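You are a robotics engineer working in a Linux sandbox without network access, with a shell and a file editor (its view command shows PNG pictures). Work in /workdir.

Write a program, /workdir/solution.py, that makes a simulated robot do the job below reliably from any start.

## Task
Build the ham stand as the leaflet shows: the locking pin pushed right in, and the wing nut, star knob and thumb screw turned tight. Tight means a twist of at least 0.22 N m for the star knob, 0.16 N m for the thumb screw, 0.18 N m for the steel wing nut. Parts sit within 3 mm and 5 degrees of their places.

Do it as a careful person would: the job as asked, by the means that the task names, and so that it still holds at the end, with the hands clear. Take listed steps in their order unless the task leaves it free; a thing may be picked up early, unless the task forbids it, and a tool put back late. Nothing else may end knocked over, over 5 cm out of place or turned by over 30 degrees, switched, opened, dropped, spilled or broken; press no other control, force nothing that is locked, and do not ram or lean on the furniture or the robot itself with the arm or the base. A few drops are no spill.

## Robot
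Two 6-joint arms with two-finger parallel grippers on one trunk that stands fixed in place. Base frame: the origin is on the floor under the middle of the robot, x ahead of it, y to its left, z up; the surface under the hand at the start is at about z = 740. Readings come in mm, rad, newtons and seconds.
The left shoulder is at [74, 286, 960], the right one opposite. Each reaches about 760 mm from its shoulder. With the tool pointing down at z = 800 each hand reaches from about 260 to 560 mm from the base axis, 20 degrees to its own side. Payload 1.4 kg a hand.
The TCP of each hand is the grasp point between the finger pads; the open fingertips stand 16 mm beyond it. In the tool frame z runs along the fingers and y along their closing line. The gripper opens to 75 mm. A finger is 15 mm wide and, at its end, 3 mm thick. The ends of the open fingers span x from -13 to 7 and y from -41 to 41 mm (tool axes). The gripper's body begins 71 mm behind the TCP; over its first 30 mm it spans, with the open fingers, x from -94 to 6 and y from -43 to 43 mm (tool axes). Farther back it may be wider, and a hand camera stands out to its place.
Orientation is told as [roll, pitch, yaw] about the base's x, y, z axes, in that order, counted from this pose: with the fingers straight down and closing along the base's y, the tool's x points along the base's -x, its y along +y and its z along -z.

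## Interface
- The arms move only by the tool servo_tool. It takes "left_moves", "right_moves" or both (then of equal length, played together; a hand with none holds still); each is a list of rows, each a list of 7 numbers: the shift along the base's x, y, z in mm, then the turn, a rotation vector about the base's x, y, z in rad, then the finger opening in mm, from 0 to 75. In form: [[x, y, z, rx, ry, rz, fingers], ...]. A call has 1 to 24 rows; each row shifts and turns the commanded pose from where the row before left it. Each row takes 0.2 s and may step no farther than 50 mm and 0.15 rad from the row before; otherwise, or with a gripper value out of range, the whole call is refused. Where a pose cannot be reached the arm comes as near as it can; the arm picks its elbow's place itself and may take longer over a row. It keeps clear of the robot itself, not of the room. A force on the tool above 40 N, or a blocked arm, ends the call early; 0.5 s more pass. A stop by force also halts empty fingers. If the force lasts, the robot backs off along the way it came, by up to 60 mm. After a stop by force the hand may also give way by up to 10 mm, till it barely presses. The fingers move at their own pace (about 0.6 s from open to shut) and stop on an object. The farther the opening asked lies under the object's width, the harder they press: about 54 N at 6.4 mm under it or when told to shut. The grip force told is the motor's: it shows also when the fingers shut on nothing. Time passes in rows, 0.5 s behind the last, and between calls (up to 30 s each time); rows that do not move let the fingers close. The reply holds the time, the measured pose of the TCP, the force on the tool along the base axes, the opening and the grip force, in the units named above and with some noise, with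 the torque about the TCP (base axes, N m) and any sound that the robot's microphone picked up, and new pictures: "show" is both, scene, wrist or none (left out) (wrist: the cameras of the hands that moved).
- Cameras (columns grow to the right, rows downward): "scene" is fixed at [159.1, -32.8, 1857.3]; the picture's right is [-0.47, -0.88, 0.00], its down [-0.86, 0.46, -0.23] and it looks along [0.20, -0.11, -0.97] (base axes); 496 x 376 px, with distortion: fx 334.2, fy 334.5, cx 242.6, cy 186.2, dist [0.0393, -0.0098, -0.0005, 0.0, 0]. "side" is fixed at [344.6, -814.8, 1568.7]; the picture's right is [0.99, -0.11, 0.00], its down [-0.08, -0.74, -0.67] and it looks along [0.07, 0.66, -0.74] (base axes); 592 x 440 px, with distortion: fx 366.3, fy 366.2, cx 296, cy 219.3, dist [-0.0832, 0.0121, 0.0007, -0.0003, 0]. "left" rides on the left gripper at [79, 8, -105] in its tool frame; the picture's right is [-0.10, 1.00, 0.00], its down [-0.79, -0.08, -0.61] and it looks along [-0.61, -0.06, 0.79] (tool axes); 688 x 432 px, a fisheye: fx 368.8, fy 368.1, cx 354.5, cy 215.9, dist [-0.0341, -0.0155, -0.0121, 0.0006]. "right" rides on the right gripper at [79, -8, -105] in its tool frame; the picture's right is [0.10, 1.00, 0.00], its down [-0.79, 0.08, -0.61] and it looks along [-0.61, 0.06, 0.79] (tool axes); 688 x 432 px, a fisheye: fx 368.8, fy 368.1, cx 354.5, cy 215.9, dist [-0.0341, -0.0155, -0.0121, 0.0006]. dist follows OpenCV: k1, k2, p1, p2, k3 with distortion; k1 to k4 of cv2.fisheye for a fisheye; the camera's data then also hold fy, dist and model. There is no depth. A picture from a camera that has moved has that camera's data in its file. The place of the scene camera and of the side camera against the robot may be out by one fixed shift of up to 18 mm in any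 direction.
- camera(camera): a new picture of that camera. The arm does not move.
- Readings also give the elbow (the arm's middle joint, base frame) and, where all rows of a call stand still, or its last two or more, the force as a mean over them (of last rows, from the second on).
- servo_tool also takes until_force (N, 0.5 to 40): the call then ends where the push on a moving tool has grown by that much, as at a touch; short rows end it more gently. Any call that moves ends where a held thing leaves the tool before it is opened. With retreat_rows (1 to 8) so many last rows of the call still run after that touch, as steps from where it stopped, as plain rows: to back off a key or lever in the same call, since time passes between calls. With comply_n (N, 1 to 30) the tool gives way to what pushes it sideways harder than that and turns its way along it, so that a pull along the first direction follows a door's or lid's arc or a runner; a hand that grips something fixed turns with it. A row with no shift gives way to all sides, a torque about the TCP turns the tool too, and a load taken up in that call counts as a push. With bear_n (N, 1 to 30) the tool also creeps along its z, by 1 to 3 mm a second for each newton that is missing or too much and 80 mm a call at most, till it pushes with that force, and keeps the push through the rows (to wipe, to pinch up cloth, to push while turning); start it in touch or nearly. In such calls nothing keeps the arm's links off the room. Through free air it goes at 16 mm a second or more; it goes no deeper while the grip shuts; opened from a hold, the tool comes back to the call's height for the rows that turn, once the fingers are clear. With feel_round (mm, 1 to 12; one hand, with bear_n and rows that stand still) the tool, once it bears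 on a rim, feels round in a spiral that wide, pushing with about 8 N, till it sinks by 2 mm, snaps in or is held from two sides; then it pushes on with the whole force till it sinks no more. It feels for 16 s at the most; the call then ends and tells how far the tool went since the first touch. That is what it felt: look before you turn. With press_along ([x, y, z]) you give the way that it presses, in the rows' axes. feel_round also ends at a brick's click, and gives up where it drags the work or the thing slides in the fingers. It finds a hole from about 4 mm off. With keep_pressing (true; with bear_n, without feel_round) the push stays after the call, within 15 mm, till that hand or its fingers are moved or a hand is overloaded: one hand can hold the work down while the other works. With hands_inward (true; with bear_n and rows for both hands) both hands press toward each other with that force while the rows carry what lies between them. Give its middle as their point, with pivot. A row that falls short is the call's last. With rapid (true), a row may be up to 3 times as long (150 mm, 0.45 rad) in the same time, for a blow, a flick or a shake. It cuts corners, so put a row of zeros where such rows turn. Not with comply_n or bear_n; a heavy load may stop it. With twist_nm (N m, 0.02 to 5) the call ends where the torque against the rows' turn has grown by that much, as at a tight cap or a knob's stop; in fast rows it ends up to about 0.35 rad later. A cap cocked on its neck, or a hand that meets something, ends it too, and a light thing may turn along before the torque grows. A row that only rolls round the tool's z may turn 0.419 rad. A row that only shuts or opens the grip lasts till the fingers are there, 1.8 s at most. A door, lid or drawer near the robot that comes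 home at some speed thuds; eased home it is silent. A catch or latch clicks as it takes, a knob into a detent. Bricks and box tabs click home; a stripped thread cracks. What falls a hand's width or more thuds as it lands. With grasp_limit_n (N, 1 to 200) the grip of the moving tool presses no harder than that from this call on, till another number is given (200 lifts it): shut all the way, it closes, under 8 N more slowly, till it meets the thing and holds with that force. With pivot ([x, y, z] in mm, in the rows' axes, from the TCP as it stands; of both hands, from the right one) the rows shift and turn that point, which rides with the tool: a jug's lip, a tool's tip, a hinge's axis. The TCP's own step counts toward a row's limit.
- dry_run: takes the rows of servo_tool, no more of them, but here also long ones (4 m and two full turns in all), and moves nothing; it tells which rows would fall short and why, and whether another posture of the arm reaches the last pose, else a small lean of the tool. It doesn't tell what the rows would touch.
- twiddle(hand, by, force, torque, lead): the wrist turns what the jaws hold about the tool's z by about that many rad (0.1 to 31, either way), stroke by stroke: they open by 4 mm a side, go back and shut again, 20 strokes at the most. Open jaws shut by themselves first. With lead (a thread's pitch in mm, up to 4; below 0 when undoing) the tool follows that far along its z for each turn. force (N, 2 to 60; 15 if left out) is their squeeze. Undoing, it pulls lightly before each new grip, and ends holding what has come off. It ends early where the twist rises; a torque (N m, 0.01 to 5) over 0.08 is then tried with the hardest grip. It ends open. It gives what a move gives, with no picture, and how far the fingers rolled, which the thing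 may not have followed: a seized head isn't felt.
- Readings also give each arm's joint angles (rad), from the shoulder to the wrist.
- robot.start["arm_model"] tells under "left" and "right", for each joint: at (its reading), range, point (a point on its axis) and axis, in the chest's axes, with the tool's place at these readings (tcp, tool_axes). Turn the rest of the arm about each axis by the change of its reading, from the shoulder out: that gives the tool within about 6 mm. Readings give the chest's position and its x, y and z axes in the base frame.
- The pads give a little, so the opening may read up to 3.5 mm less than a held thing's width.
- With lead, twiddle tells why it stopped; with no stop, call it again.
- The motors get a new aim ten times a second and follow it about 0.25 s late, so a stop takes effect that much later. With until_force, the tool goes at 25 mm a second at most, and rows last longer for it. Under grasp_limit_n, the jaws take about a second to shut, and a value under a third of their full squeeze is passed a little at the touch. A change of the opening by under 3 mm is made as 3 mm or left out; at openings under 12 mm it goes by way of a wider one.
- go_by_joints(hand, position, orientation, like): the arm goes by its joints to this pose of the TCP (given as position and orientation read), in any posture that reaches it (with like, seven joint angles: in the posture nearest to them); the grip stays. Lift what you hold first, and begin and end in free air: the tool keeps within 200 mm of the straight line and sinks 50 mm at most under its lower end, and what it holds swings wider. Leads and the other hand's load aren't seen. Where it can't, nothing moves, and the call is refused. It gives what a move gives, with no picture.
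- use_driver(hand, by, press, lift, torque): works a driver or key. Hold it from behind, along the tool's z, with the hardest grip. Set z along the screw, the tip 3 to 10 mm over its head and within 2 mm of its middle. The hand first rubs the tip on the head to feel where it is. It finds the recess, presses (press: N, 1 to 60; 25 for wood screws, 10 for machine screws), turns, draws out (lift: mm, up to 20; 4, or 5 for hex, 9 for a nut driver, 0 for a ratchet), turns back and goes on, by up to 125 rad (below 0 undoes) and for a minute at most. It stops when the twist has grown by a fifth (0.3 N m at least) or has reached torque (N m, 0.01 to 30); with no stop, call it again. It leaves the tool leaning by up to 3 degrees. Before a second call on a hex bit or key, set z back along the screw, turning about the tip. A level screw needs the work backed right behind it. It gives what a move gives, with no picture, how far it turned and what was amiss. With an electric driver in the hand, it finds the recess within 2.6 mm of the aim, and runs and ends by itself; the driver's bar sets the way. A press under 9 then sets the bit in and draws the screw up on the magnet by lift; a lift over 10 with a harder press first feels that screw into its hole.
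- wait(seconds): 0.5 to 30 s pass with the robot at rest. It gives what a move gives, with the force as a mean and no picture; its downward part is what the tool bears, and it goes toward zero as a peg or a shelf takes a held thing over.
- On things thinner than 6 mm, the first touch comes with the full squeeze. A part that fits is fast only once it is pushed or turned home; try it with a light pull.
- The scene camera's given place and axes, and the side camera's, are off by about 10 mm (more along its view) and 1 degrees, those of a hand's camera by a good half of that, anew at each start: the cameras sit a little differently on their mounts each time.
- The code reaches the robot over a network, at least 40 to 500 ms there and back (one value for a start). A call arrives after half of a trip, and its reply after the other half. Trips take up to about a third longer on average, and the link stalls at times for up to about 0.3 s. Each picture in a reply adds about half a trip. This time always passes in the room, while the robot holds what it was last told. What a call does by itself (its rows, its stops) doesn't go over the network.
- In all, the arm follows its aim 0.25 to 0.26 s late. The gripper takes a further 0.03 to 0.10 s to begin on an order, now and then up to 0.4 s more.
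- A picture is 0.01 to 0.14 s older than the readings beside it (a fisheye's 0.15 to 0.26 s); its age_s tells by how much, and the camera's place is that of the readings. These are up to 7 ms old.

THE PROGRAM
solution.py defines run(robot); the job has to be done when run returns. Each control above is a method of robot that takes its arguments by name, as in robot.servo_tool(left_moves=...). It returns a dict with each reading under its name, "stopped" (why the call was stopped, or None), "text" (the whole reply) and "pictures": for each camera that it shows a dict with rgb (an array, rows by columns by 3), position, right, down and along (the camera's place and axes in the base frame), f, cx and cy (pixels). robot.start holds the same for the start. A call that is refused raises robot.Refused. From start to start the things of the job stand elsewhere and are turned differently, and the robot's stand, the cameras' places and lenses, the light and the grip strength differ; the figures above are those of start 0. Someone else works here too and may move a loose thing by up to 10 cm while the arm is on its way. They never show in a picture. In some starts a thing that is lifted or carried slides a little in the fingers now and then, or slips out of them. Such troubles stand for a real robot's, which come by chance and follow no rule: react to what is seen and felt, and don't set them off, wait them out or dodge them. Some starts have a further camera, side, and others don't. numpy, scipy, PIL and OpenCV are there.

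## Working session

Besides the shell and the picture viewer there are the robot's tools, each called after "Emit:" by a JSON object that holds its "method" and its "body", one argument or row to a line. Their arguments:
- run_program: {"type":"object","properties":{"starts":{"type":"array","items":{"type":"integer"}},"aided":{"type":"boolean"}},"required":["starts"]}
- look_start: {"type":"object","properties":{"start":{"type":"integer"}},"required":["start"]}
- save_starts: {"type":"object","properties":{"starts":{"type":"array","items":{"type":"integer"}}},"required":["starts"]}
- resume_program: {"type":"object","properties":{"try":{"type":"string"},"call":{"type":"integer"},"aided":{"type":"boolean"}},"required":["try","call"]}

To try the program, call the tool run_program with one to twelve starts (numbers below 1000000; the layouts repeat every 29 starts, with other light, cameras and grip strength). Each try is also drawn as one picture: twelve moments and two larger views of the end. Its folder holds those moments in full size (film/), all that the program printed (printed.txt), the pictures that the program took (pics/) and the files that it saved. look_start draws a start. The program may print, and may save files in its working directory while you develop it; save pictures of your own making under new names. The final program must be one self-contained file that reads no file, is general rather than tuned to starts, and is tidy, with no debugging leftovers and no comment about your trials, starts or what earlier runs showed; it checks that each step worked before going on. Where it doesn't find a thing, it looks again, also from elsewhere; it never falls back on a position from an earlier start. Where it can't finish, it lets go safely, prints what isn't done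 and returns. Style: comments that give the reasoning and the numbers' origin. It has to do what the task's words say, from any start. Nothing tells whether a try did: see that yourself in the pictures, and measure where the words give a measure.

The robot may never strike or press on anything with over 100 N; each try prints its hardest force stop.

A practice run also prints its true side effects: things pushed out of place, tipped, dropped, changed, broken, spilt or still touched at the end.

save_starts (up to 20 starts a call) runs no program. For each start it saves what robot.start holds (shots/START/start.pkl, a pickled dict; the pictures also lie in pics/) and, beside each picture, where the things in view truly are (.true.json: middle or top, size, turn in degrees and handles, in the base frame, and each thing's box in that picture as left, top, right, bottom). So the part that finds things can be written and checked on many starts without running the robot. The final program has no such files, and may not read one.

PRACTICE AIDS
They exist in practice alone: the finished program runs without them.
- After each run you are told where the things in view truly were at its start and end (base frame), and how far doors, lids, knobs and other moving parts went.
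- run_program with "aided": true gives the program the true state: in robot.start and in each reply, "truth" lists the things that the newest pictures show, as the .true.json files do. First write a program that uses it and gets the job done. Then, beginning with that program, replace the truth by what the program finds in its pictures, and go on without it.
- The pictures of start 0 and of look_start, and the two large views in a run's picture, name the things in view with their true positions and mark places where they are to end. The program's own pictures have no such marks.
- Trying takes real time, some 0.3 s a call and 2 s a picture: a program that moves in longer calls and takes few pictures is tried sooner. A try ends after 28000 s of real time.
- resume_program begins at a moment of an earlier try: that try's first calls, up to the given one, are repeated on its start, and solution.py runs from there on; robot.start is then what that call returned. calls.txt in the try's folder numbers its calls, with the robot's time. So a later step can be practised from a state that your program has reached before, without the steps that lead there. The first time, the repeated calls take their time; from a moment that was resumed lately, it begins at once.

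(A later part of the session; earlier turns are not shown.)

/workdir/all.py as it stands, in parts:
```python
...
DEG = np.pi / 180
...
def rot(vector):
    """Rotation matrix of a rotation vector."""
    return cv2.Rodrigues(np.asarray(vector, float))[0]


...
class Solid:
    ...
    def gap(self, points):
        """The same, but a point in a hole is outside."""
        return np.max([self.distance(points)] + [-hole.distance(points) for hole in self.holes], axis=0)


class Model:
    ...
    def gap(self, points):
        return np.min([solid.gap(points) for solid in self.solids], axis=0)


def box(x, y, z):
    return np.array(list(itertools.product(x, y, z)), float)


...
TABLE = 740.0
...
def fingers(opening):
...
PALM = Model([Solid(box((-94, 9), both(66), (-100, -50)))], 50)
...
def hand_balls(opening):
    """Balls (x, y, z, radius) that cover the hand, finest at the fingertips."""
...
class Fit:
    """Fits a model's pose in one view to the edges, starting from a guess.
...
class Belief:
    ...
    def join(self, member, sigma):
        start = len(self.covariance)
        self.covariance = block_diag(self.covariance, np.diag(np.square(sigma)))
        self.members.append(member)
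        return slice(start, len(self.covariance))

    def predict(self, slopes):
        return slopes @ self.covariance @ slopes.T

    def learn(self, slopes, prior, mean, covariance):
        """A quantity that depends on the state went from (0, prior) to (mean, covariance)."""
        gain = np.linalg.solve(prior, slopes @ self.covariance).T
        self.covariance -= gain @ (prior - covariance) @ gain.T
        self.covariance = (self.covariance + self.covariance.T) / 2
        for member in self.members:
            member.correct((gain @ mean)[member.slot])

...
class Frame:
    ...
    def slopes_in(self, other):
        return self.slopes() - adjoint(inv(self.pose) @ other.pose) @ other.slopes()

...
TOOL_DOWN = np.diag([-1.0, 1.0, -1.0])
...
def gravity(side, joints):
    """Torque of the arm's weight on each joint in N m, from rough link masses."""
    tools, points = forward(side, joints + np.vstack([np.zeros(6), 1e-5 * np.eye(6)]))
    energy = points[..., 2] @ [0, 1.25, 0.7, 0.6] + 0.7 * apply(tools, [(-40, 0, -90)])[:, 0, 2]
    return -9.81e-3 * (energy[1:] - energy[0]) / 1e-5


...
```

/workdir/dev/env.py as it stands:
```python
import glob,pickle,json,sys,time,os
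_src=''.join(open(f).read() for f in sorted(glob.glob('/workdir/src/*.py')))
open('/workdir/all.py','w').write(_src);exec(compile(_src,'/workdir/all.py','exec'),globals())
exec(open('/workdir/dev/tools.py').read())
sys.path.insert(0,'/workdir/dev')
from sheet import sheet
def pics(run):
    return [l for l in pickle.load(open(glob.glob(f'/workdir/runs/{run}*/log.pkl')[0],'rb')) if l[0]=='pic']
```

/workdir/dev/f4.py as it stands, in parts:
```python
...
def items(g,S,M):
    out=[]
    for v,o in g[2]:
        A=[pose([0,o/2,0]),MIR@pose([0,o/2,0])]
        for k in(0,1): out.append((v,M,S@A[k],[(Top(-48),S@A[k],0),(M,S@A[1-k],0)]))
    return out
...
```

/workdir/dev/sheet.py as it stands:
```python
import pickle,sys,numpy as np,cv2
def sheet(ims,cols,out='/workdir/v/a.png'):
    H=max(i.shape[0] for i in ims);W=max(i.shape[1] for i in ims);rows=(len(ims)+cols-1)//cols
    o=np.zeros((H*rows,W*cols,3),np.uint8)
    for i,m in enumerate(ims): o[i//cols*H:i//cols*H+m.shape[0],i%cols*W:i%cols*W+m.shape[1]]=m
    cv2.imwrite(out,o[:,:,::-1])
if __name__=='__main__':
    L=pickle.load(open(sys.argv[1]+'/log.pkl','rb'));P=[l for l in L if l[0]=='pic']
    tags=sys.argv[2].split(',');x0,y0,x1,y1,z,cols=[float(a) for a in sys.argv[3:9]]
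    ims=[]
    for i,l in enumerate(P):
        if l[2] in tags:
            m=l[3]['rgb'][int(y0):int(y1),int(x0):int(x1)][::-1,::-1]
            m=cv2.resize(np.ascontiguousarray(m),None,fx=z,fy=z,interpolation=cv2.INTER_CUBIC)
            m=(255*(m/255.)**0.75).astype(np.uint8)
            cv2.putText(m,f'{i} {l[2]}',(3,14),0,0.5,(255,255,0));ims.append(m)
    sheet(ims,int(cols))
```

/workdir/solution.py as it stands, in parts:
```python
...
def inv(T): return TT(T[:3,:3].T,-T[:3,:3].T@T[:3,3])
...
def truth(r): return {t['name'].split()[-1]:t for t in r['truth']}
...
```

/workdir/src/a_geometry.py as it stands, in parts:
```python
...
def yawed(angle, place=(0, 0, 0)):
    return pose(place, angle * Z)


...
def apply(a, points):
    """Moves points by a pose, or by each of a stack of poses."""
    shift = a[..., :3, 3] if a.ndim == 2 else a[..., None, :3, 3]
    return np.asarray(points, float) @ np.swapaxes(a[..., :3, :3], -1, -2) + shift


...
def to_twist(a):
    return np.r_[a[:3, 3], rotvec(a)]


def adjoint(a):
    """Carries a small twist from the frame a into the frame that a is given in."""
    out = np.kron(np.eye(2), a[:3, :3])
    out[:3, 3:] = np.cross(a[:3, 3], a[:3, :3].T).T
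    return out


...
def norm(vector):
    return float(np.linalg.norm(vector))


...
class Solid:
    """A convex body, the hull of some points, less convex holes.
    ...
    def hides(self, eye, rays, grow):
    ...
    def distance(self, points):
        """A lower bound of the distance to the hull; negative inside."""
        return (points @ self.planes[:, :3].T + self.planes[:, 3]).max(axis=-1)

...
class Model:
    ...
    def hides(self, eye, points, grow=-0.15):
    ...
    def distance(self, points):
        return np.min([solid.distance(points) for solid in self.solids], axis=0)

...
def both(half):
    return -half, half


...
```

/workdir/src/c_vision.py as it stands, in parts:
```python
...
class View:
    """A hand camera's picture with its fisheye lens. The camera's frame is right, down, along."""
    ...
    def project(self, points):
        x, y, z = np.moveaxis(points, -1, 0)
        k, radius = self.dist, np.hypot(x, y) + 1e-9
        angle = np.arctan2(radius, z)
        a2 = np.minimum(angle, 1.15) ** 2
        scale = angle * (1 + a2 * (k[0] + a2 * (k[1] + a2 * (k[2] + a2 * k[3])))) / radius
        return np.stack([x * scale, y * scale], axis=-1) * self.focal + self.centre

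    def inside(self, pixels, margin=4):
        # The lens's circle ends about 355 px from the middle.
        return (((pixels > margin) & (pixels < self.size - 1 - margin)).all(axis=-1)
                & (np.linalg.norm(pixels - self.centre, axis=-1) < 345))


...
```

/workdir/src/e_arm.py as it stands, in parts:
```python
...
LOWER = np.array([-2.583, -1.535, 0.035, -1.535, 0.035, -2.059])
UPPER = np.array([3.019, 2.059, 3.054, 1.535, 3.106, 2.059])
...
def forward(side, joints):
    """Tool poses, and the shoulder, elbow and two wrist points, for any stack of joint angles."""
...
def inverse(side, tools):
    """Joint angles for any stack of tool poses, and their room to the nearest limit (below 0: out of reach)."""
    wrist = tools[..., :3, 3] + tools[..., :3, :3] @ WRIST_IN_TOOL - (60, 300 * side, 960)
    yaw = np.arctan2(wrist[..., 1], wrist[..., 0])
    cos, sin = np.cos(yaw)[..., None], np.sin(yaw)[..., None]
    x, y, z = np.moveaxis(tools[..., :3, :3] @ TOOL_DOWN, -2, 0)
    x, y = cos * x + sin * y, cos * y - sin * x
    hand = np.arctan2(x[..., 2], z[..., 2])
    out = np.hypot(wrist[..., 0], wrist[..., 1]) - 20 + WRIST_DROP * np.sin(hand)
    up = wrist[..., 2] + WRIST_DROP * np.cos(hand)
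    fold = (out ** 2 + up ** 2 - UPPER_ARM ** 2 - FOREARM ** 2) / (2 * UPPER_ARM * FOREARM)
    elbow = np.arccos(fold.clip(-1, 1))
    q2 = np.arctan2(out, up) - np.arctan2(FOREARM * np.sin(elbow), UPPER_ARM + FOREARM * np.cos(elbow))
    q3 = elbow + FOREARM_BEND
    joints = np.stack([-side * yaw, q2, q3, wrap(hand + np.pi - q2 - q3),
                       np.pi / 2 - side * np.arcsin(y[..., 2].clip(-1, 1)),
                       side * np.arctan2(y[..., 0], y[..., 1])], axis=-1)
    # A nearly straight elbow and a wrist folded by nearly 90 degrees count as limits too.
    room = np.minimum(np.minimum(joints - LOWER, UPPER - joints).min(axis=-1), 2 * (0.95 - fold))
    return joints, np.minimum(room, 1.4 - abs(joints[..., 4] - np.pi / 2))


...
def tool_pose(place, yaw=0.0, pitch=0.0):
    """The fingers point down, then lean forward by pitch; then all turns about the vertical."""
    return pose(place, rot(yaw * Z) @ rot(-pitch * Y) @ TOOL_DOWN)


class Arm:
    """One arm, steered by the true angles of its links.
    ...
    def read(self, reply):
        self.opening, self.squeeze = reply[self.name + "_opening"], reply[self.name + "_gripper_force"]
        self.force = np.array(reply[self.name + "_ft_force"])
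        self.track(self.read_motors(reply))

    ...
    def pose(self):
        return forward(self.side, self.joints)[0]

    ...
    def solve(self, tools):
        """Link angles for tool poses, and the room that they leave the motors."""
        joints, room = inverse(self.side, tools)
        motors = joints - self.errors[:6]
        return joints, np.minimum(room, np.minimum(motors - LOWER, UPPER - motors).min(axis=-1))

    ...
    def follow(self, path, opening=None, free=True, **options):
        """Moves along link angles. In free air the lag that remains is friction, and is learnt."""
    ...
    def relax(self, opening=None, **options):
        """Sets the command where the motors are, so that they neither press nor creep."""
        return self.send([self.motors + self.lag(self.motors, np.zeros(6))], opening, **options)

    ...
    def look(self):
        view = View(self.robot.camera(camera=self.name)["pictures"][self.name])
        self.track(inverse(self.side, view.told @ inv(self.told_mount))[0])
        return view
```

```bash
cd /workdir; df -h . | tail -1; rm dev/obs.pkl; python - <<'E'
s=open('/workdir/src/e_arm.py').read()
s=s.replace('''    # A nearly straight elbow and a wrist folded by nearly 90 degrees count as limits too.
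    room = np.minimum(np.minimum(joints - LOWER, UPPER - joints).min(axis=-1), 2 * (0.95 - fold))
    return joints, np.minimum(room, 1.4 - abs(joints[..., 4] - np.pi / 2))
''','''    # A nearly straight elbow, a wrist folded by 80 degrees and a wrist over the shoulder count as limits too.
    return joints, np.min([np.minimum(joints - LOWER, UPPER - joints).min(axis=-1), 2 * (0.95 - fold),
                           1.4 - abs(joints[..., 4] - np.pi / 2), wrist[..., 0] / 200 - 0.1], axis=0)
''')
open('/workdir/src/e_arm.py','w').write(s)
E
cat > src/f_bench.py <<'E'


# ------------------------------------------------------------------ the bench

class Trouble(Exception):
    """A step did not work."""


# The robot's own stand: the slab that carries the shoulders, and the pole.
STAND = [Solid(box((-300, 135), both(420), (0, 900))), Solid(box((-300, 40), both(90), (0, 2000)))]
# Balls along an arm: shares of its shoulder, elbow and two wrist points, and radii.
LINK_SHARES = np.array([[1 - s, s, 0, 0] for s in (0, 0.25, 0.5, 0.75)] + [[0, 1 - s, s, 0] for s in np.linspace(0, 1, 6)]
                       + [[0, 0, 0, 1]])
LINK_RADII = np.array([45, 38, 38, 38, 45, 45, 45, 42, 40, 40, 40])
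ROUGH_HAND = np.array([(-44, 0, -130, 36), (20, 0, -130, 22), (87, 0, -115, 40), (-5, 0, 0, 20)]
                      + [(x, y, z, r) for x, z, r in ((-70, -68, 30), (-20, -62, 34), (-8, -10, 26)) for y in (-35, 35)])


class Bench:
    """Both arms and the things on the table: seeing them, and moving among them."""

    def __init__(self, robot):
        self.belief, self.things, self.wall = Belief(), {}, 520.0
        self.left, self.right = self.arms = [Arm(robot, self.belief, name) for name in ("left", "right")]
        self.rng = np.random.default_rng(0)
        for arm in self.arms:
            self.find_mount(arm, View(robot.start["pictures"][arm.name]))

    def other(self, arm):
        return self.right if arm is self.left else self.left

    # -- seeing

    def find_mount(self, arm, view):
        """The fingers in the picture tell how the camera sits on the hand."""
        seen = inv(arm.camera.local)
        slopes = -adjoint(arm.camera.local) @ arm.camera.slopes_in(arm)
        prior = self.belief.predict(slopes) + np.diag([0.3, 0.1, 0.3, 0.002, 0.002, 0.002]) ** 2
        fit = Fit(view, fingers(round(arm.opening, 1)), seen, prior, [(PALM, seen, 2)])
        if fit.support > 0.5:
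            self.belief.learn(slopes, prior, fit.twist, fit.covariance)
        return fit

    def screens(self, arm, thing=None):
        """What may hide a thing from a hand's camera."""
        back = inv(arm.camera.pose)
        out = [(model, back @ hand.pose, margin) for hand, margin in ((arm, 0.8), (self.other(arm), 4))
               for model in (fingers(round(2 * hand.opening) / 2), PALM)]
        return out + [(other.model, back @ other.pose, -0.3) for other in self.things.values() if other is not thing]

    def fit(self, arm, view, thing, turn=np.eye(4)):
        seen = inv(arm.camera.pose) @ thing.pose @ turn
        slopes = adjoint(inv(turn)) @ thing.slopes_in(arm.camera)
        # No fit is better than the model and the lens: some 0.1 mm and 0.2 % of the distance.
        middle = apply(seen, thing.model.middle)
        sight = seen[:3, :3].T @ middle
        floor = np.diag([0.1] * 3 + [0.1 / thing.model.radius] * 3) ** 2
        floor[:3, :3] += 0.002 ** 2 * np.outer(sight, sight)
        carry = adjoint(pose(thing.model.middle))
        prior = self.belief.predict(slopes) + carry @ floor @ carry.T
        fit = Fit(view, thing.model, seen, prior, self.screens(arm, thing))
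        fit.slopes, fit.prior = slopes, prior
        return fit

    def observe(self, arm, view, thing, least=0.4):
        """Corrects the belief by a thing's edges in a new picture; tells whether they were there."""
        fit = self.fit(arm, view, thing)
        found = fit.count > 8 and fit.support > least and fit.surprise < 40
        if found:
            self.belief.learn(fit.slopes, fit.prior, fit.twist, fit.covariance)
        return found

    # -- keeping clear

    def clearance(self, arm, joints, opening, ignore=(), load=None):
        """The least gap in mm between the arm and anything else, for a stack of joint angles.

        load is (kind, pose in the tool) of a thing in the hand.
        """
        tools, points = forward(arm.side, joints)
        balls = hand_balls(round(opening))
        if load:
            balls = np.vstack([balls, np.pad(apply(load[1], load[0].skin), ((0, 0), (0, 1)))])
        links = LINK_SHARES @ points
        centres = np.concatenate([apply(tools, balls[:, :3]), links[:, 4:]], axis=1)
        radii = np.r_[balls[:, 3], LINK_RADII[4:]]
        gaps = np.minimum(centres[..., 2] - TABLE, self.wall - centres[..., 1])
        for thing in self.things.values():
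            if thing not in ignore and thing is not arm.held:
                near = ((centres - thing.middle) ** 2).sum(axis=-1) < (thing.model.radius + 30 + radii) ** 2
                if near.any():
                    gaps[near] = np.minimum(gaps[near], thing.model.gap(apply(inv(thing.pose), centres[near])))
        gaps = (gaps - radii).min(axis=1)
        hand = np.concatenate([apply(tools, ROUGH_HAND[:, :3]), links[:, 4:]], axis=1)
        radii = np.r_[ROUGH_HAND[:, 3], LINK_RADII[4:]]
        for solid in STAND:
            gaps = np.minimum(gaps, (solid.distance(hand) - radii).min(axis=1))
        # The hand must also miss its own arm, up to the middle of the forearm.
        own = np.linalg.norm(hand[:, :len(ROUGH_HAND), None] - links[:, None, :8], axis=-1)
        gaps = np.minimum(gaps, (own - ROUGH_HAND[:, 3:] - LINK_RADII[:8]).min(axis=(1, 2)) + 10)
        other = self.other(arm)
        if other not in ignore:
            tool, points = forward(other.side, other.joints)
            body = np.vstack([apply(tool, ROUGH_HAND[:, :3]), LINK_SHARES @ points])
            spans = cdist(hand.reshape(-1, 3), body) - np.r_[ROUGH_HAND[:, 3], LINK_RADII]
            gaps = np.minimum(gaps, (spans.min(axis=1).reshape(len(joints), -1) - radii).min(axis=1) - 10)
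        return gaps

    def route(self, arm, goal, opening):
        """Corners of a path in joint space that keeps 20 mm off, as far as its ends allow."""
        start = arm.joints
        load = (arm.held.kind, arm.held.local) if arm.held else None
        ends = self.clearance(arm, np.array([start, goal]), opening, load=load)
        lever = np.array([450, 450, 400, 250, 180, 100])

        def length(a, b):
            return np.linalg.norm((a - b) * lever, axis=-1)

        def free(a, b):
            joints = np.linspace(a, b, int(length(a, b) / 15) + 2)[1:]
            wanted = np.minimum(20, np.minimum(ends[0] + 0.15 * length(joints, start),
                                               ends[1] + 0.15 * length(joints, goal)) - 1.5)
            return all((self.clearance(arm, joints[k::3], opening, load=load) >= wanted[k::3]).all()
                       for k in range(min(3, len(joints))))

        trees = [[[start]], [[goal]]]  # each node is the path from its root
        path = [start, goal] if free(start, goal) else None
        for attempt in range(400):
            if path:
                break
            # Ways round lead mostly upward: shoulder back, elbow open.
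            aim = start + self.rng.uniform(-0.1, 1.1) * (goal - start)
            aim += min(0.3 + attempt / 40, 2) * self.rng.normal([0, -0.25, -0.05, 0, 0, 0], 0.25)
            aim[1:4] -= 0 if attempt % 2 else (0.05, 0.15, -0.1)
            if abs(inverse(arm.side, forward(arm.side, aim)[0])[0] - aim).max() > 1e-6 or \
                    arm.solve(forward(arm.side, aim)[0])[1] < 0.04:
                continue
            joined = []
            for tree in trees:
                for branch in sorted(tree, key=lambda nodes: length(nodes[-1], aim))[:2]:
                    if free(branch[-1], aim):
                        tree.append(branch + [aim])
                        joined.append(tree[-1])
                        break
            if len(joined) == 2:
                path = joined[0] + joined[1][-2::-1]
        if not path:
            raise Trouble(f"the {arm.name} arm finds no free way")
        for k in range(len(path) - 2, 0, -1):
            if free(path[k - 1], path[k + 1]):
                del path[k]
        return path

    def travel(self, arm, goal, opening=None):
        """Goes to link angles by a free way."""
        for _ in range(3):
            corners = self.route(arm, goal, max(arm.opening, opening or 0))
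            path = []
            for a, b in zip(corners, corners[1:]):
                # Short first and last steps keep the arm from swinging wide.
                count = int(abs(b - a).max() / 0.085) + 2
                shares = np.linspace(0, 1, count + 1)[1:]
                path += list(a + (b - a) * (0.5 * shares + 0.5 * shares ** 2 * (3 - 2 * shares))[:, None])
            if not arm.follow(path, opening) and abs(arm.joints - goal).max() < 0.06:
                return
            arm.relax()
        raise Trouble(f"the {arm.name} arm is stopped on its way")
E
cat > dev/rec.py <<'E'


# ======================= dev only
class Recorder:
    def __init__(s,robot):
        s.robot=robot;s.start=robot.start;s.Refused=robot.Refused;s.log=[('start',{},s.strip(robot.start))];s.truth={};s.take(robot.start);s.t0=time.time();s.spent=0
    def take(s,r):
        for t in r.get('truth',[]): s.truth[t['name']]=t
    def strip(s,r):
        r=dict(r);r['pictures']={k:{**v,'rgb':cv2.imencode('.png',np.asarray(v['rgb']))[1]} for k,v in (r.get('pictures') or {}).items() if k in('left','right')};return r
    def __getattr__(s,name):
        def call(**kw):
            t=time.time();r=getattr(s.robot,name)(**kw);s.spent+=time.time()-t;s.take(r);s.log.append((name,kw,s.strip(r)));s.last=r
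            if r.get('stopped'): print(f'  [{len(s.log)-1}] STOP',r['stopped'][:150])
            return r
        return call
    def save(s):
        pickle.dump(s.log,open('rec.pkl','wb'));print(f'calls {len(s.log)} pics {sum(l[0]=="camera" for l in s.log)} real {time.time()-s.t0:.0f} robot {s.spent:.0f} clock {s.log[-1][2].get("clock")}')
class EndOfLog(BaseException): pass
class Replay:
    Refused=RuntimeError
    def __init__(s,run):
        s.all=pickle.load(open(glob.glob(f'/workdir/runs/{run}*/rec.pkl')[0],'rb'));s.log=s.all[:1];s.truth={};s.start=s.undo(s.all[0][2])
    def undo(s,r):
        for t in r.get('truth',[]): s.truth[t['name']]=t
        r=dict(r);r['pictures']={k:{**v,'rgb':cv2.imdecode(v['rgb'],-1)} for k,v in r['pictures'].items()};return r
    def __getattr__(s,name):
        def call(**kw):
            if len(s.log)>=len(s.all) or s.all[len(s.log)][0]!=name: print('log ends/differs at',len(s.log),name);raise EndOfLog
            s.log.append(s.all[len(s.log)]);s.last=s.undo(s.log[-1][2]);return s.last
        return call
    def save(s): pass
E
cat > dev/build.sh <<'E'
#!/bin/bash
# build.sh main.py : dev build of solution.py
cd /workdir; cat src/*.py dev/tools.py dev/rec.py "$@" > solution.py; python -m py_compile solution.py
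E
chmod +x dev/build.sh; echo "exec(open('/workdir/dev/rec.py').read())" >> dev/env.py
cat > dev/m1.py <<'E'
def run(robot):
    robot=Recorder(robot);B=Bench(robot)
    try:
        def at(arm,az,r,z,pitch,yaw,roll=0):
            a=-arm.side*az*DEG
            T=tool_pose((60+r*np.cos(a),300*arm.side+r*np.sin(a),z),a-arm.side*yaw*DEG,pitch*DEG)@pose(turn=Z*roll*DEG*arm.side)
            q,room=arm.solve(T)
            if room<0.03: print('no',az,r,z,pitch,yaw,room);return None
            return q
        for arm in B.arms[::-1]: B.travel(arm,at(arm,0,250,1030,15,0),0)
        for arm in B.arms:
            for p in ((-15,330,1030,15,-15,0),(15,340,1030,15,20,0),(50,350,1030,15,-10,25),(40,430,1060,50,15,-15),(10,400,1060,45,-5,20),(-12,380,1060,50,-15,0)):
                if arm.side<0 and p[0]<0: p=(p[0]-15,)+p[1:]
                q=at(arm,*p)
                if q is None: continue
                B.travel(arm,q);print(arm.name,((arm.joints-q)*1e3).round(1));arm.relax();print('   ',((arm.joints-q)*1e3).round(1));v=arm.look()
            B.travel(arm,at(arm,0,250,1030,15,0),0)
    finally: robot.save()
E
dev/build.sh dev/m1.py
```

```text
/dev/vda        252G  2.2G   80G   3% /
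```

Emit:
{"method": "run_program", "body": {
  "starts": [0,2,7],
  "aided": true
}}

```text
start 0: the program ran to its end; ended at 60 s after 40 calls; force stops 0; side effects: none; picture: runs/011_start0/film.png
truly, at the start (base frame, mm): stand board middle [494.0, -150.0, 772.0], turned -87.0 degrees; spiked rest middle [343.0, 300.0, 765.0], turned 115.0 degrees; upright middle [658.0, 245.0, 832.0], turned 55.0 degrees; locking pin middle [327.0, -160.0, 751.0], turned 20.0 degrees; wooden arm middle [400.0, -533.0, 750.0], turned 31.0 degrees; hoof ring middle [535.0, 210.0, 818.0], turned -90.0 degrees; steel wing nut middle [277.0, 39.0, 747.0], turned -40.0 degrees; star knob middle [300.0, -295.0, 751.0], turned -97.0 degrees; thumb screw middle [579.0, 156.0, 779.0], turned 29.0 degrees; pine holder middle [535.0, 215.0, 762.0], turned -90.0 degrees
truly, at the end (base frame, mm): stand board middle [494.0, -150.0, 772.0], turned -87.0 degrees; spiked rest middle [343.0, 300.0, 765.0], turned 115.0 degrees; upright middle [658.0, 245.0, 832.0], turned 55.0 degrees; locking pin middle [327.0, -160.0, 751.0], turned 20.0 degrees; wooden arm middle [400.0, -533.0, 750.0], turned 31.0 degrees; hoof ring middle [535.0, 210.0, 818.0], turned -90.0 degrees; steel wing nut middle [277.0, 39.0, 747.0], turned -40.0 degrees; star knob middle [300.0, -295.0, 751.0], turned -97.0 degrees; thumb screw middle [579.0, 156.0, 779.0], turned 29.0 degrees; pine holder middle [535.0, 215.0, 762.0], turned -90.0 degrees
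left [-0.7 -1.5  5.3 -1.  -1.4  0.2]
    [-0.7 -1.5  4.9  1.3 -1.4  2.5]
left [ 5.5  3.7 -4.4  5.7  5.5  6.3]
    [ 5.5  3.7 -6.6  6.6  5.5  3.6]
left [  0.1   0.3 -13.5  -3.7   1.1   7. ]
    [  0.1   0.3 -13.7  -3.7   1.4   7.9]
left [-1.4 -2.6  3.6 10.  -0.7 -4.4]
    [-1.6 -2.6  4.3  8.5 -2.9 -4.4]
left [ 3.5 -3.9  7.2 -5.  -3.7 -3.4]
    [ 3.5 -3.9  6.  -1.7  0.1 -3.4]
left [ 0.7  4.8 -4.2 -1.4  1.4  0.8]
    [ 0.7  4.8 -4.2 -1.4  2.3  5.2]
right [-2.2  3.1 -0.8  4.2 -3.   2.1]
    [-2.2  3.1 -0.9  4.9 -1.8  7. ]
right [ 1.4 -6.7  9.5 -2.9 -1.1  0.8]
    [ 1.4 -4.1  9.5 -2.9 -1.1 -0.2]
right [ -2.2   3.7  -2.2 -11.5  -0.6   2.5]
    [ -2.2   3.7  -2.2 -11.5   0.5   3. ]
right [-0.7  1.   2.4 12.5 -4.8 -5.2]
    [-0.7  1.   2.9 10.5 -6.2 -4.7]
right [-2.2 -3.6  4.9 -9.  -6.8 -4.6]
    [-2.2 -3.6  4.9 -7.1 -5.2 -6.5]
right [ 3.7 -0.6  3.6 -4.2  8.4 -0.4]
    [ 3.7 -0.6  3.3 -4.2  8.4  1.1]
calls 41 pics 12 real 30 robot 29 clock 59.5

start 2: the program ran to its end; ended at 69 s after 40 calls; force stops 0; side effects: none; picture: runs/011_start2/film.png
truly, at the start (base frame, mm): stand board middle [384.0, -56.0, 772.0], turned -94.0 degrees; spiked rest middle [311.0, 329.0, 765.0], turned 131.0 degrees; upright middle [549.0, 389.0, 832.0], turned 27.0 degrees; locking pin middle [302.0, -347.0, 751.0], turned -161.0 degrees; wooden arm middle [442.0, -303.0, 750.0], turned 1.0 degrees; hoof ring middle [456.0, 262.0, 818.0], turned -91.0 degrees; steel wing nut middle [238.0, -30.0, 747.0], turned -108.0 degrees; star knob middle [498.0, -411.0, 751.0], turned 135.0 degrees; thumb screw middle [552.0, 264.0, 748.0], turned -160.0 degrees; pine holder middle [456.0, 267.0, 762.0], turned -91.0 degrees; leaflet middle [727.0, -21.0, 873.0],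 turned -104.0 degrees
truly, at the end (base frame, mm): stand board middle [384.0, -56.0, 772.0], turned -94.0 degrees; spiked rest middle [311.0, 329.0, 765.0], turned 131.0 degrees; upright middle [549.0, 389.0, 832.0], turned 27.0 degrees; locking pin middle [302.0, -347.0, 751.0], turned -161.0 degrees; wooden arm middle [442.0, -303.0, 750.0], turned 1.0 degrees; hoof ring middle [456.0, 262.0, 818.0], turned -91.0 degrees; steel wing nut middle [238.0, -30.0, 747.0], turned -108.0 degrees; star knob middle [498.0, -411.0, 751.0], turned 135.0 degrees; thumb screw middle [552.0, 264.0, 748.0], turned -160.0 degrees; pine holder middle [456.0, 267.0, 762.0], turned -91.0 degrees
left [-3.6  5.9 -7.9  5.2  0.1 -1.6]
    [-3.6  5.9 -7.9  5.4  0.1  1.6]
left [ 2.9  0.4 -2.4  8.2 -0.3 -5. ]
    [ 2.9  0.4 -2.4  8.2 -0.3 -8.8]
left [ -2.    5.3   4.6 -14.4  -6.1   4.5]
    [ -1.8   5.3   4.7 -14.9  -4.1   4.7]
left [-3.5 -4.4  4.9 10.  -5.  -3.8]
    [-3.5 -4.8  5.4  7.9 -5.  -3.2]
left [-0.6 -0.8 -5.9 -6.9  0.8 -4.2]
    [-0.6 -0.8 -6.4 -5.7  3.6 -5.4]
left [-0.5  2.1  4.1 -1.9  0.5 -1.7]
    [-0.9  2.1  4.1 -3.5  0.5  0.2]
right [-11.8  -2.3   2.4   6.6  -2.4  -7.2]
    [-11.8  -2.3   3.6   6.6  -2.4  -6.3]
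right [ 1.3  2.7 -1.1 -2.7 -1.  -1.1]
    [ 1.3  2.7 -0.7 -2.7 -1.  -3. ]
right [ -0.3  11.  -17.1  -6.   -1.6   8.4]
    [ -0.3  11.  -17.1  -6.5   0.1   8.4]
right [ 9.3 -5.6  7.2  6.4  8.2  5.9]
    [ 9.3 -5.6  8.7  2.9  4.6  5.9]
right [-7.   2.6  6.3 -7.5 -5.4 -1.9]
    [-7.   2.6  5.9 -6.  -5.2 -4.7]
right [-4.9 -2.2 -3.5 -2.6  1.7 -6.5]
    [-5.4 -2.8 -2.  -4.2  1.7 -5.1]
calls 41 pics 12 real 33 robot 32 clock 68.9

start 7: the program ran to its end; ended at 62 s after 40 calls; force stops 0; side effects: none; picture: runs/011_start7/film.png
truly, at the start (base frame, mm): stand board middle [478.0, -80.0, 772.0], turned 97.0 degrees; spiked rest middle [335.0, 394.0, 765.0], turned 117.0 degrees; upright middle [607.0, 240.0, 832.0], turned -83.0 degrees; locking pin middle [301.0, -239.0, 751.0], turned 152.0 degrees; wooden arm middle [364.0, -520.0, 750.0], turned -161.0 degrees; hoof ring middle [535.0, 260.0, 818.0], turned -90.0 degrees; steel wing nut middle [318.0, -50.0, 747.0], turned -105.0 degrees; star knob middle [484.0, -344.0, 751.0], turned -120.0 degrees; thumb screw middle [401.0, 215.0, 748.0], turned -169.0 degrees; pine holder middle [535.0, 265.0, 762.0], turned -90.0 degrees
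truly, at the end (base frame, mm): stand board middle [478.0, -80.0, 772.0], turned 97.0 degrees; spiked rest middle [335.0, 394.0, 765.0], turned 117.0 degrees; upright middle [607.0, 240.0, 832.0], turned -83.0 degrees; locking pin middle [301.0, -239.0, 751.0], turned 152.0 degrees; wooden arm middle [364.0, -520.0, 750.0], turned -161.0 degrees; hoof ring middle [535.0, 260.0, 818.0], turned -90.0 degrees; steel wing nut middle [318.0, -50.0, 747.0], turned -105.0 degrees; star knob middle [484.0, -344.0, 751.0], turned -120.0 degrees; thumb screw middle [401.0, 215.0, 748.0], turned -169.0 degrees; pine holder middle [535.0, 265.0, 762.0], turned -90.0 degrees
left [-3.4 -3.  13.2 -7.  -3.8 -4.3]
    [-3.4 -3.  13.7 -7.  -3.8 -0.7]
left [ 0.2  0.5  0.9  0.1  3.4 -4.3]
    [ 0.2  0.7 -0.5  0.8  3.4 -6.2]
left [ -2.9   8.6 -14.   -4.8  -4.9   1.9]
    [ -2.9   8.6 -14.3  -4.8  -4.9   1.9]
left [ 4.6  1.4  1.1 11.7  4.6  7.8]
    [4.6 1.4 3.6 8.6 2.6 7.8]
left [-3.4 -6.4 19.1 -9.7 -0.1 -5.5]
    [-3.4 -7.5 19.8 -9.7 -0.1 -8.6]
left [ 1.9 -1.5 -2.7 -1.4  3.9 -3.5]
    [ 1.9 -2.5 -0.7 -2.4  4.1  0.8]
right [ 2.4  4.5 -2.6  6.3 -0.7  4.8]
    [ 2.4  4.8 -4.5  7.4 -0.7  5. ]
right [-2.2 -0.2 -0.4 -0.3 -4.5 -2.6]
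    [-1.2  2.4 -4.9  1.9 -4.5 -3.6]
right [ 5.6  2.3 -3.5 -1.2  0.1  6.8]
    [ 5.6  1.7 -0.3 -3.9  0.1  6.8]
right [-1.8  5.9 -5.3  6.5  4.4 -8.4]
    [-2.1  5.9 -4.5  3.6  2.2 -8.4]
right [-1.1 -5.4  4.2 -5.2 -4.   1.2]
    [-1.1 -5.4  4.2 -3.5 -3.6 -1.9]
right [ 3.7  4.2 -1.  -5.7  7.7  1.8]
    [ 2.9  4.2 -1.  -5.7  7.7  3.3]
calls 41 pics 12 real 31 robot 30 clock 62.0
```

```bash
cd /workdir/dev; ls -l --time-style=full-iso ../runs/011*/rec.pkl; cat > k2.py <<'E'
from env import *
def Tof(r,h): return pose(r[h+'_position'],Rotation.from_euler('xyz',r[h+'_orientation']).as_matrix()@TOOL_DOWN)
N=[];J=[];Cm=[]
for run in('011_start0','011_start2','011_start7'):
    R=Replay(run);B=Bench(R);prev={}
    for name,kw,r in R.all[1:]:
        if name=='servo_tool':
            for a in B.arms:
                h=a.name;T=Tof(r,h);q=np.array(r[h+'_joint angles'])[[0,1,3,4,5,6]]
                if h+'_moves' not in kw and h in prev and prev[h][2]:
                    N.append(to_twist(inv(prev[h][0])@T));J.append(q-prev[h][1])
                prev[h]=(T,q,h+'_moves' not in kw)
        else:
            h=kw['camera'];a=B.left if h=='left' else B.right
            v=View(R.undo(r)['pictures'][h]);T=v.told@inv(a.told_mount)
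            Cm.append(np.r_[to_twist(inv(T)@prev[h][0]),prev[h][1]-inverse(a.side,T)[0]])
print(np.std(N,0)/1.414*[1,1,1,1e3,1e3,1e3],np.std(J,0)/1.414*1e3)
Cm=np.array(Cm);Cm[:,3:]*=1e3;print(Cm.mean(0),Cm.std(0))
for run in('011_start2',):
    R=Replay(run);B=Bench(R)
    for a in B.arms:
        h=a.name;C=Tof(R.start,h);m0=inverse(a.side,C)[0];last=None
        for name,kw,r in R.all[1:]:
            if h+'_moves' in kw:
                for row in kw[h+'_moves']: C=pose(C[:3,3]+row[:3],rot(row[3:6])@C[:3,:3])
                m=inverse(a.side,Tof(r,h))[0];c=inverse(a.side,C)[0]
                if len(kw[h+'_moves'])>3: print(h,len(kw[h+'_moves']),'move',(m-m0).round(2),'lag',((c-m)*1e3).round(0),'g',gravity(a.side,m)[1:5].round(1),m.round(2))
                m0=m
E
python k2.py
```

```text
-rw-r--r-- 1 agent agent 6254853 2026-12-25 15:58:01.287147122 +0000 ../runs/011_start0/rec.pkl
-rw-r--r-- 1 agent agent 6025314 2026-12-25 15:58:06.346736779 +0000 ../runs/011_start2/rec.pkl
-rw-r--r-- 1 agent agent 6125584 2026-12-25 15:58:04.044086472 +0000 ../runs/011_start7/rec.pkl
[0.118 0.062 0.093 0.347 0.593 0.444] [0.508 0.419 0.724 0.374 0.293 0.287]
[ 0.059  0.173 -0.202 -0.703 -0.134 -0.663  0.369 -0.846  0.342  0.121 -0.009 -0.255] [0.563 0.502 0.55  0.972 1.089 1.953 1.621 2.131 3.309 2.205 1.443 2.408]
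left 10 move [-0.53 -0.4   0.3  -0.15  0.02 -0.53] lag [-12. -14.  10. -12.   7. -22.] g [ 4.   5.2  0.3 -0. ] [ 0.   -0.14  1.75  1.27  1.58 -0.  ]
left 8 move [-0.27  0.31 -0.33  0.02  0.06  0.26] lag [ -7.  12. -11.   8.   9.  14.] g [ 6.6  5.2  0.3 -0. ] [-0.27  0.18  1.42  1.3   1.64  0.26]
left 16 move [ 0.53  0.04 -0.05  0.02 -0.17 -0.62] lag [  3.  13. -10.   1. -13. -15.] g [6.9 5.1 0.3 0. ] [ 0.27  0.21  1.37  1.32  1.48 -0.35]
left 11 move [ 0.66  0.04 -0.03 -0.03  0.15  0.15] lag [  6.   8. -15.  -0.  15.  10.] g [ 7.3  5.2  0.4 -0. ] [ 0.93  0.25  1.34  1.29  1.63 -0.2 ]
left 12 move [-0.35 -0.21  0.33 -0.68 -0.35  0.22] lag [ -5. -17.  10. -17.  -8.  15.] g [6.3 6.  1.  0.1] [0.58 0.04 1.67 0.6  1.28 0.02]
left 10 move [-0.34 -0.07  0.02  0.09  0.41 -0.27] lag [ -5. -15.  17.  13.  14. -12.] g [ 5.7  5.9  1.  -0. ] [ 0.24 -0.03  1.69  0.69  1.69 -0.25]
left 12 move [-0.37 -0.12  0.16 -0.09  0.15  0.49] lag [ -4. -16.  11. -11.  15.  17.] g [ 4.7  6.   1.1 -0.1] [-0.12 -0.15  1.85  0.6   1.84  0.24]
left 11 move [ 0.12  0.01 -0.11  0.68 -0.27 -0.25] lag [  8.   7. -15.  12. -14. -13.] g [ 4.   5.2  0.4 -0. ] [ 0.   -0.14  1.74  1.28  1.57 -0.01]
right 11 move [-0.59 -0.49  0.29 -0.05 -0.01 -0.59] lag [-10. -17.  18. -16. -12. -15.] g [4.1 5.2 0.3 0. ] [ 0.   -0.14  1.74  1.28  1.57 -0.01]
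right 10 move [-0.54  0.3  -0.31  0.02  0.08  0.26] lag [  2.  19. -20.   5.  15.  21.] g [ 6.6  5.2  0.3 -0. ] [-0.54  0.17  1.43  1.3   1.64  0.25]
right 20 move [ 0.8   0.05 -0.06  0.01 -0.16 -0.6 ] lag [  7.  17. -18.   9. -11. -12.] g [7.  5.2 0.3 0. ] [ 0.27  0.22  1.38  1.31  1.48 -0.35]
right 11 move [ 0.66  0.05 -0.06 -0.01  0.16  0.15] lag [  7.   7.  -1. -10.  16.  11.] g [ 7.3  5.2  0.4 -0. ] [ 0.93  0.26  1.32  1.29  1.63 -0.2 ]
right 12 move [-0.34 -0.22  0.35 -0.7  -0.34  0.23] lag [-10. -18.  16. -21. -20.   7.] g [6.3 6.  1.1 0.1] [0.6  0.04 1.67 0.6  1.29 0.03]
right 10 move [-0.36 -0.07  0.03  0.09  0.39 -0.28] lag [ -1. -20.  11.  20.  20. -13.] g [ 5.7  5.9  1.  -0. ] [ 0.24 -0.03  1.7   0.69  1.68 -0.25]
right 16 move [-0.63 -0.13  0.14 -0.09  0.16  0.48] lag [  3. -15.  16. -16.  18.  15.] g [ 4.7  6.   1.1 -0.1] [-0.39 -0.16  1.85  0.6   1.84  0.23]
right 14 move [ 0.39  0.02 -0.1   0.68 -0.28 -0.25] lag [ 12.   5. -16.  14. -11.  -6.] g [4.  5.2 0.3 0. ] [-0.   -0.14  1.75  1.28  1.56 -0.01]
```

```bash
cd /workdir/dev; cat > k3.py <<'E'
from env import *
out=[]
for run in('011_start0','011_start2','011_start7'):
    R=Replay(run);V=[View(R.undo(r)['pictures'][kw['camera']]) for n,kw,r in R.all if n=='camera']
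    for i in (0,3,7,10):
        v=V[i];out.append(cv2.resize(v.rgb[::-1,::-1],None,fx=.6,fy=.6,interpolation=cv2.INTER_AREA))
    for i in (0,3,7,10):
        c=V[i].channels;k=c[...,1]<np.percentile(c[:300,60:-60,1],20)+.02;t=np.median(c[k],0);print(t,c[k].std(0))
        d=c-t;out.append(cv2.resize((np.dstack([d[...,1]/.4,d[...,2]/.6,-d[...,0]/1.5]).clip(0,1)*255).astype(np.uint8)[::-1,::-1],None,fx=.6,fy=.6,interpolation=cv2.INTER_AREA))
sheet(out,4)
E
python k3.py
```

```text
[ 4.667 -0.151  0.181] [0.162 0.036 0.119]
[ 4.799 -0.132  0.151] [0.277 0.04  0.121]
[ 4.716 -0.147  0.125] [0.159 0.028 0.08 ]
[5.011 0.049 0.045] [0.584 0.09  0.089]
[ 4.856 -0.155  0.121] [0.195 0.026 0.102]
[ 5.276 -0.     0.021] [0.754 0.08  0.089]
[ 4.874 -0.172  0.086] [0.203 0.027 0.088]
[ 4.84  -0.163  0.07 ] [0.475 0.086 0.144]
[ 4.536 -0.239  0.131] [0.175 0.037 0.115]
[ 4.804 -0.202  0.097] [0.208 0.049 0.125]
[ 4.763 -0.208  0.107] [0.16  0.032 0.077]
[ 4.692 -0.206  0.112] [0.207 0.067 0.161]
```

View /workdir/v/a.png

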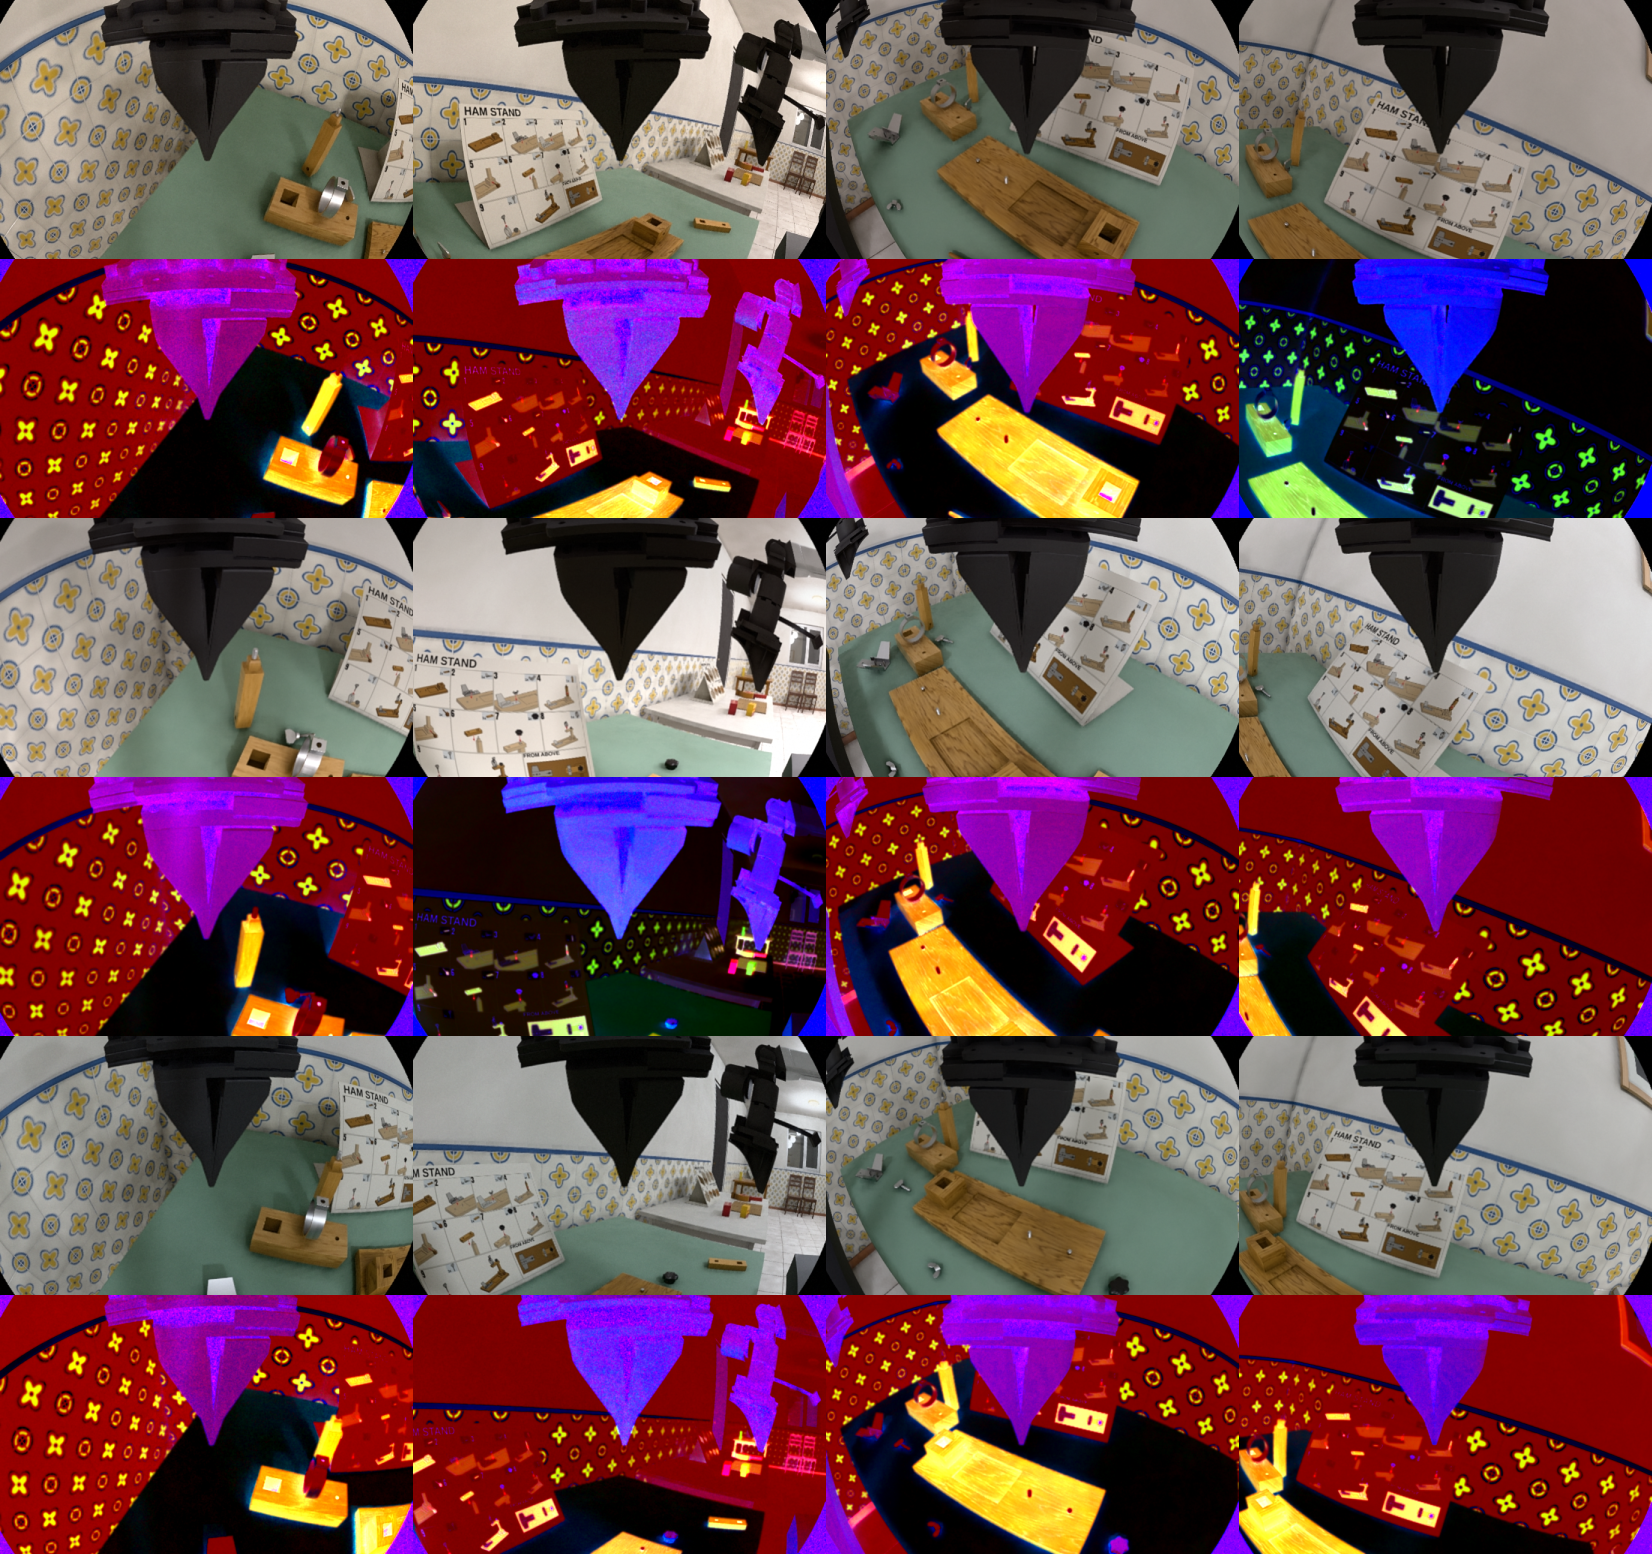

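```bash
cd /workdir/dev; cat > k4.py <<'E'
from env import *
R=Replay('011_start0');B=Bench(R);v=View(R.start['pictures']['left'])
B.wall=530
gx,gy=np.meshgrid(np.arange(170,780,30),np.arange(-660,500,30));G=np.column_stack([gx.ravel(),gy.ravel(),0*gx.ravel()+745.])
G=G[(G[:,0]<640)|(G[:,1]>-100)]
Wt=np.where(G[:,0]<640,1,.4)
C=[]
for arm in B.arms:
  for az,r,z,pitch,yaw in itertools.product((-30,-15,0,15,30,45,60),(250,300,350,400,450),(1000,),(0,10),range(-105,106,35)):
    a=-arm.side*az*DEG
    T=tool_pose((60+r*np.cos(a),300*arm.side+r*np.sin(a),z),a,pitch*DEG)@yawed(arm.side*yaw*DEG)
    q,room=arm.solve(T)
    if room<0.04 or B.clearance(arm,q[None],0,ignore=[B.other(arm)])[0]<25: continue
    if apply(T,hand_balls(0)[:,:3])[:,0].max()>560: continue
    cam=T@arm.told_mount;P=apply(inv(cam),G);ok=v.inside(v.project(P),15)&~fingers(0).hides(arm.told_mount[:3,3],apply(inv(T),G),3)&~PALM.hides(arm.told_mount[:3,3],apply(inv(T),G),3)
    d=np.linalg.norm(P,axis=1);C.append((arm.name,(az,r,z,pitch,yaw),ok*(400/d)**2*(cam[2,3]-745)/d))
print(len(C));A=np.array([c[2] for c in C]);ch=[]
def val(S): return (Wt*(1-np.exp(-S/0.9))).sum(-1)
for k in range(12): ch.append(int(np.argmax(val(A[ch].sum(0)+A))))
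for it in range(3):
    for k in range(12):
        ch[k]=int(np.argmax(val(A[ch[:k]+ch[k+1:]].sum(0)+A)))
for c in sorted(C[i][:2] for i in ch):print(c)
S=A[ch].sum(0);N=(A[ch]>0).sum(0)
for x in sorted(set(G[:,0]))[::-2]: print(int(x),''.join(str(n) for n in N[G[:,0]==x][::-1]),''.join(str(min(9,int(n*3))) for n in S[G[:,0]==x][::-1]))
E
python k4.py
```

```text
636
('left', (-15, 350, 1000, 10, 105))
('left', (0, 350, 1000, 0, -70))
('left', (15, 350, 1000, 10, 0))
('left', (45, 250, 1000, 0, -35))
('left', (60, 300, 1000, 0, -70))
('right', (-30, 350, 1000, 0, -70))
('right', (0, 300, 1000, 10, -35))
('right', (0, 400, 1000, 10, 0))
('right', (15, 250, 1000, 0, -35))
('right', (15, 400, 1000, 10, -35))
('right', (45, 250, 1000, 10, -70))
('right', (60, 300, 1000, 0, -70))
770 35556777776777554333 13333444443444232222
710 44455677777677665665 22344455555455443454
650 54554467777677666665 33555566666566455665
590 456666779986677666665565555554455667778 347777889996577677787787777664465665544
530 356666667897766666677766555554678889888 258899999998877889999999988875899987655
470 446777777766555546787788888999999999988 348999999988677769999999999999999999866
410 446666654566655576655567778888899888777 449999985999988899988799999999999987765
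350 355566655545565565566666666777898876555 389999988879999999999999998999999997333
290 345555444455555566666666666555677666664 479999788899999999999999999876999887654
230 444555444444433333344444444555656665544 677999888999999999899998876987979876644
170 333333333333221212233334444433454544322 445554555666663626688769876643576765422
```

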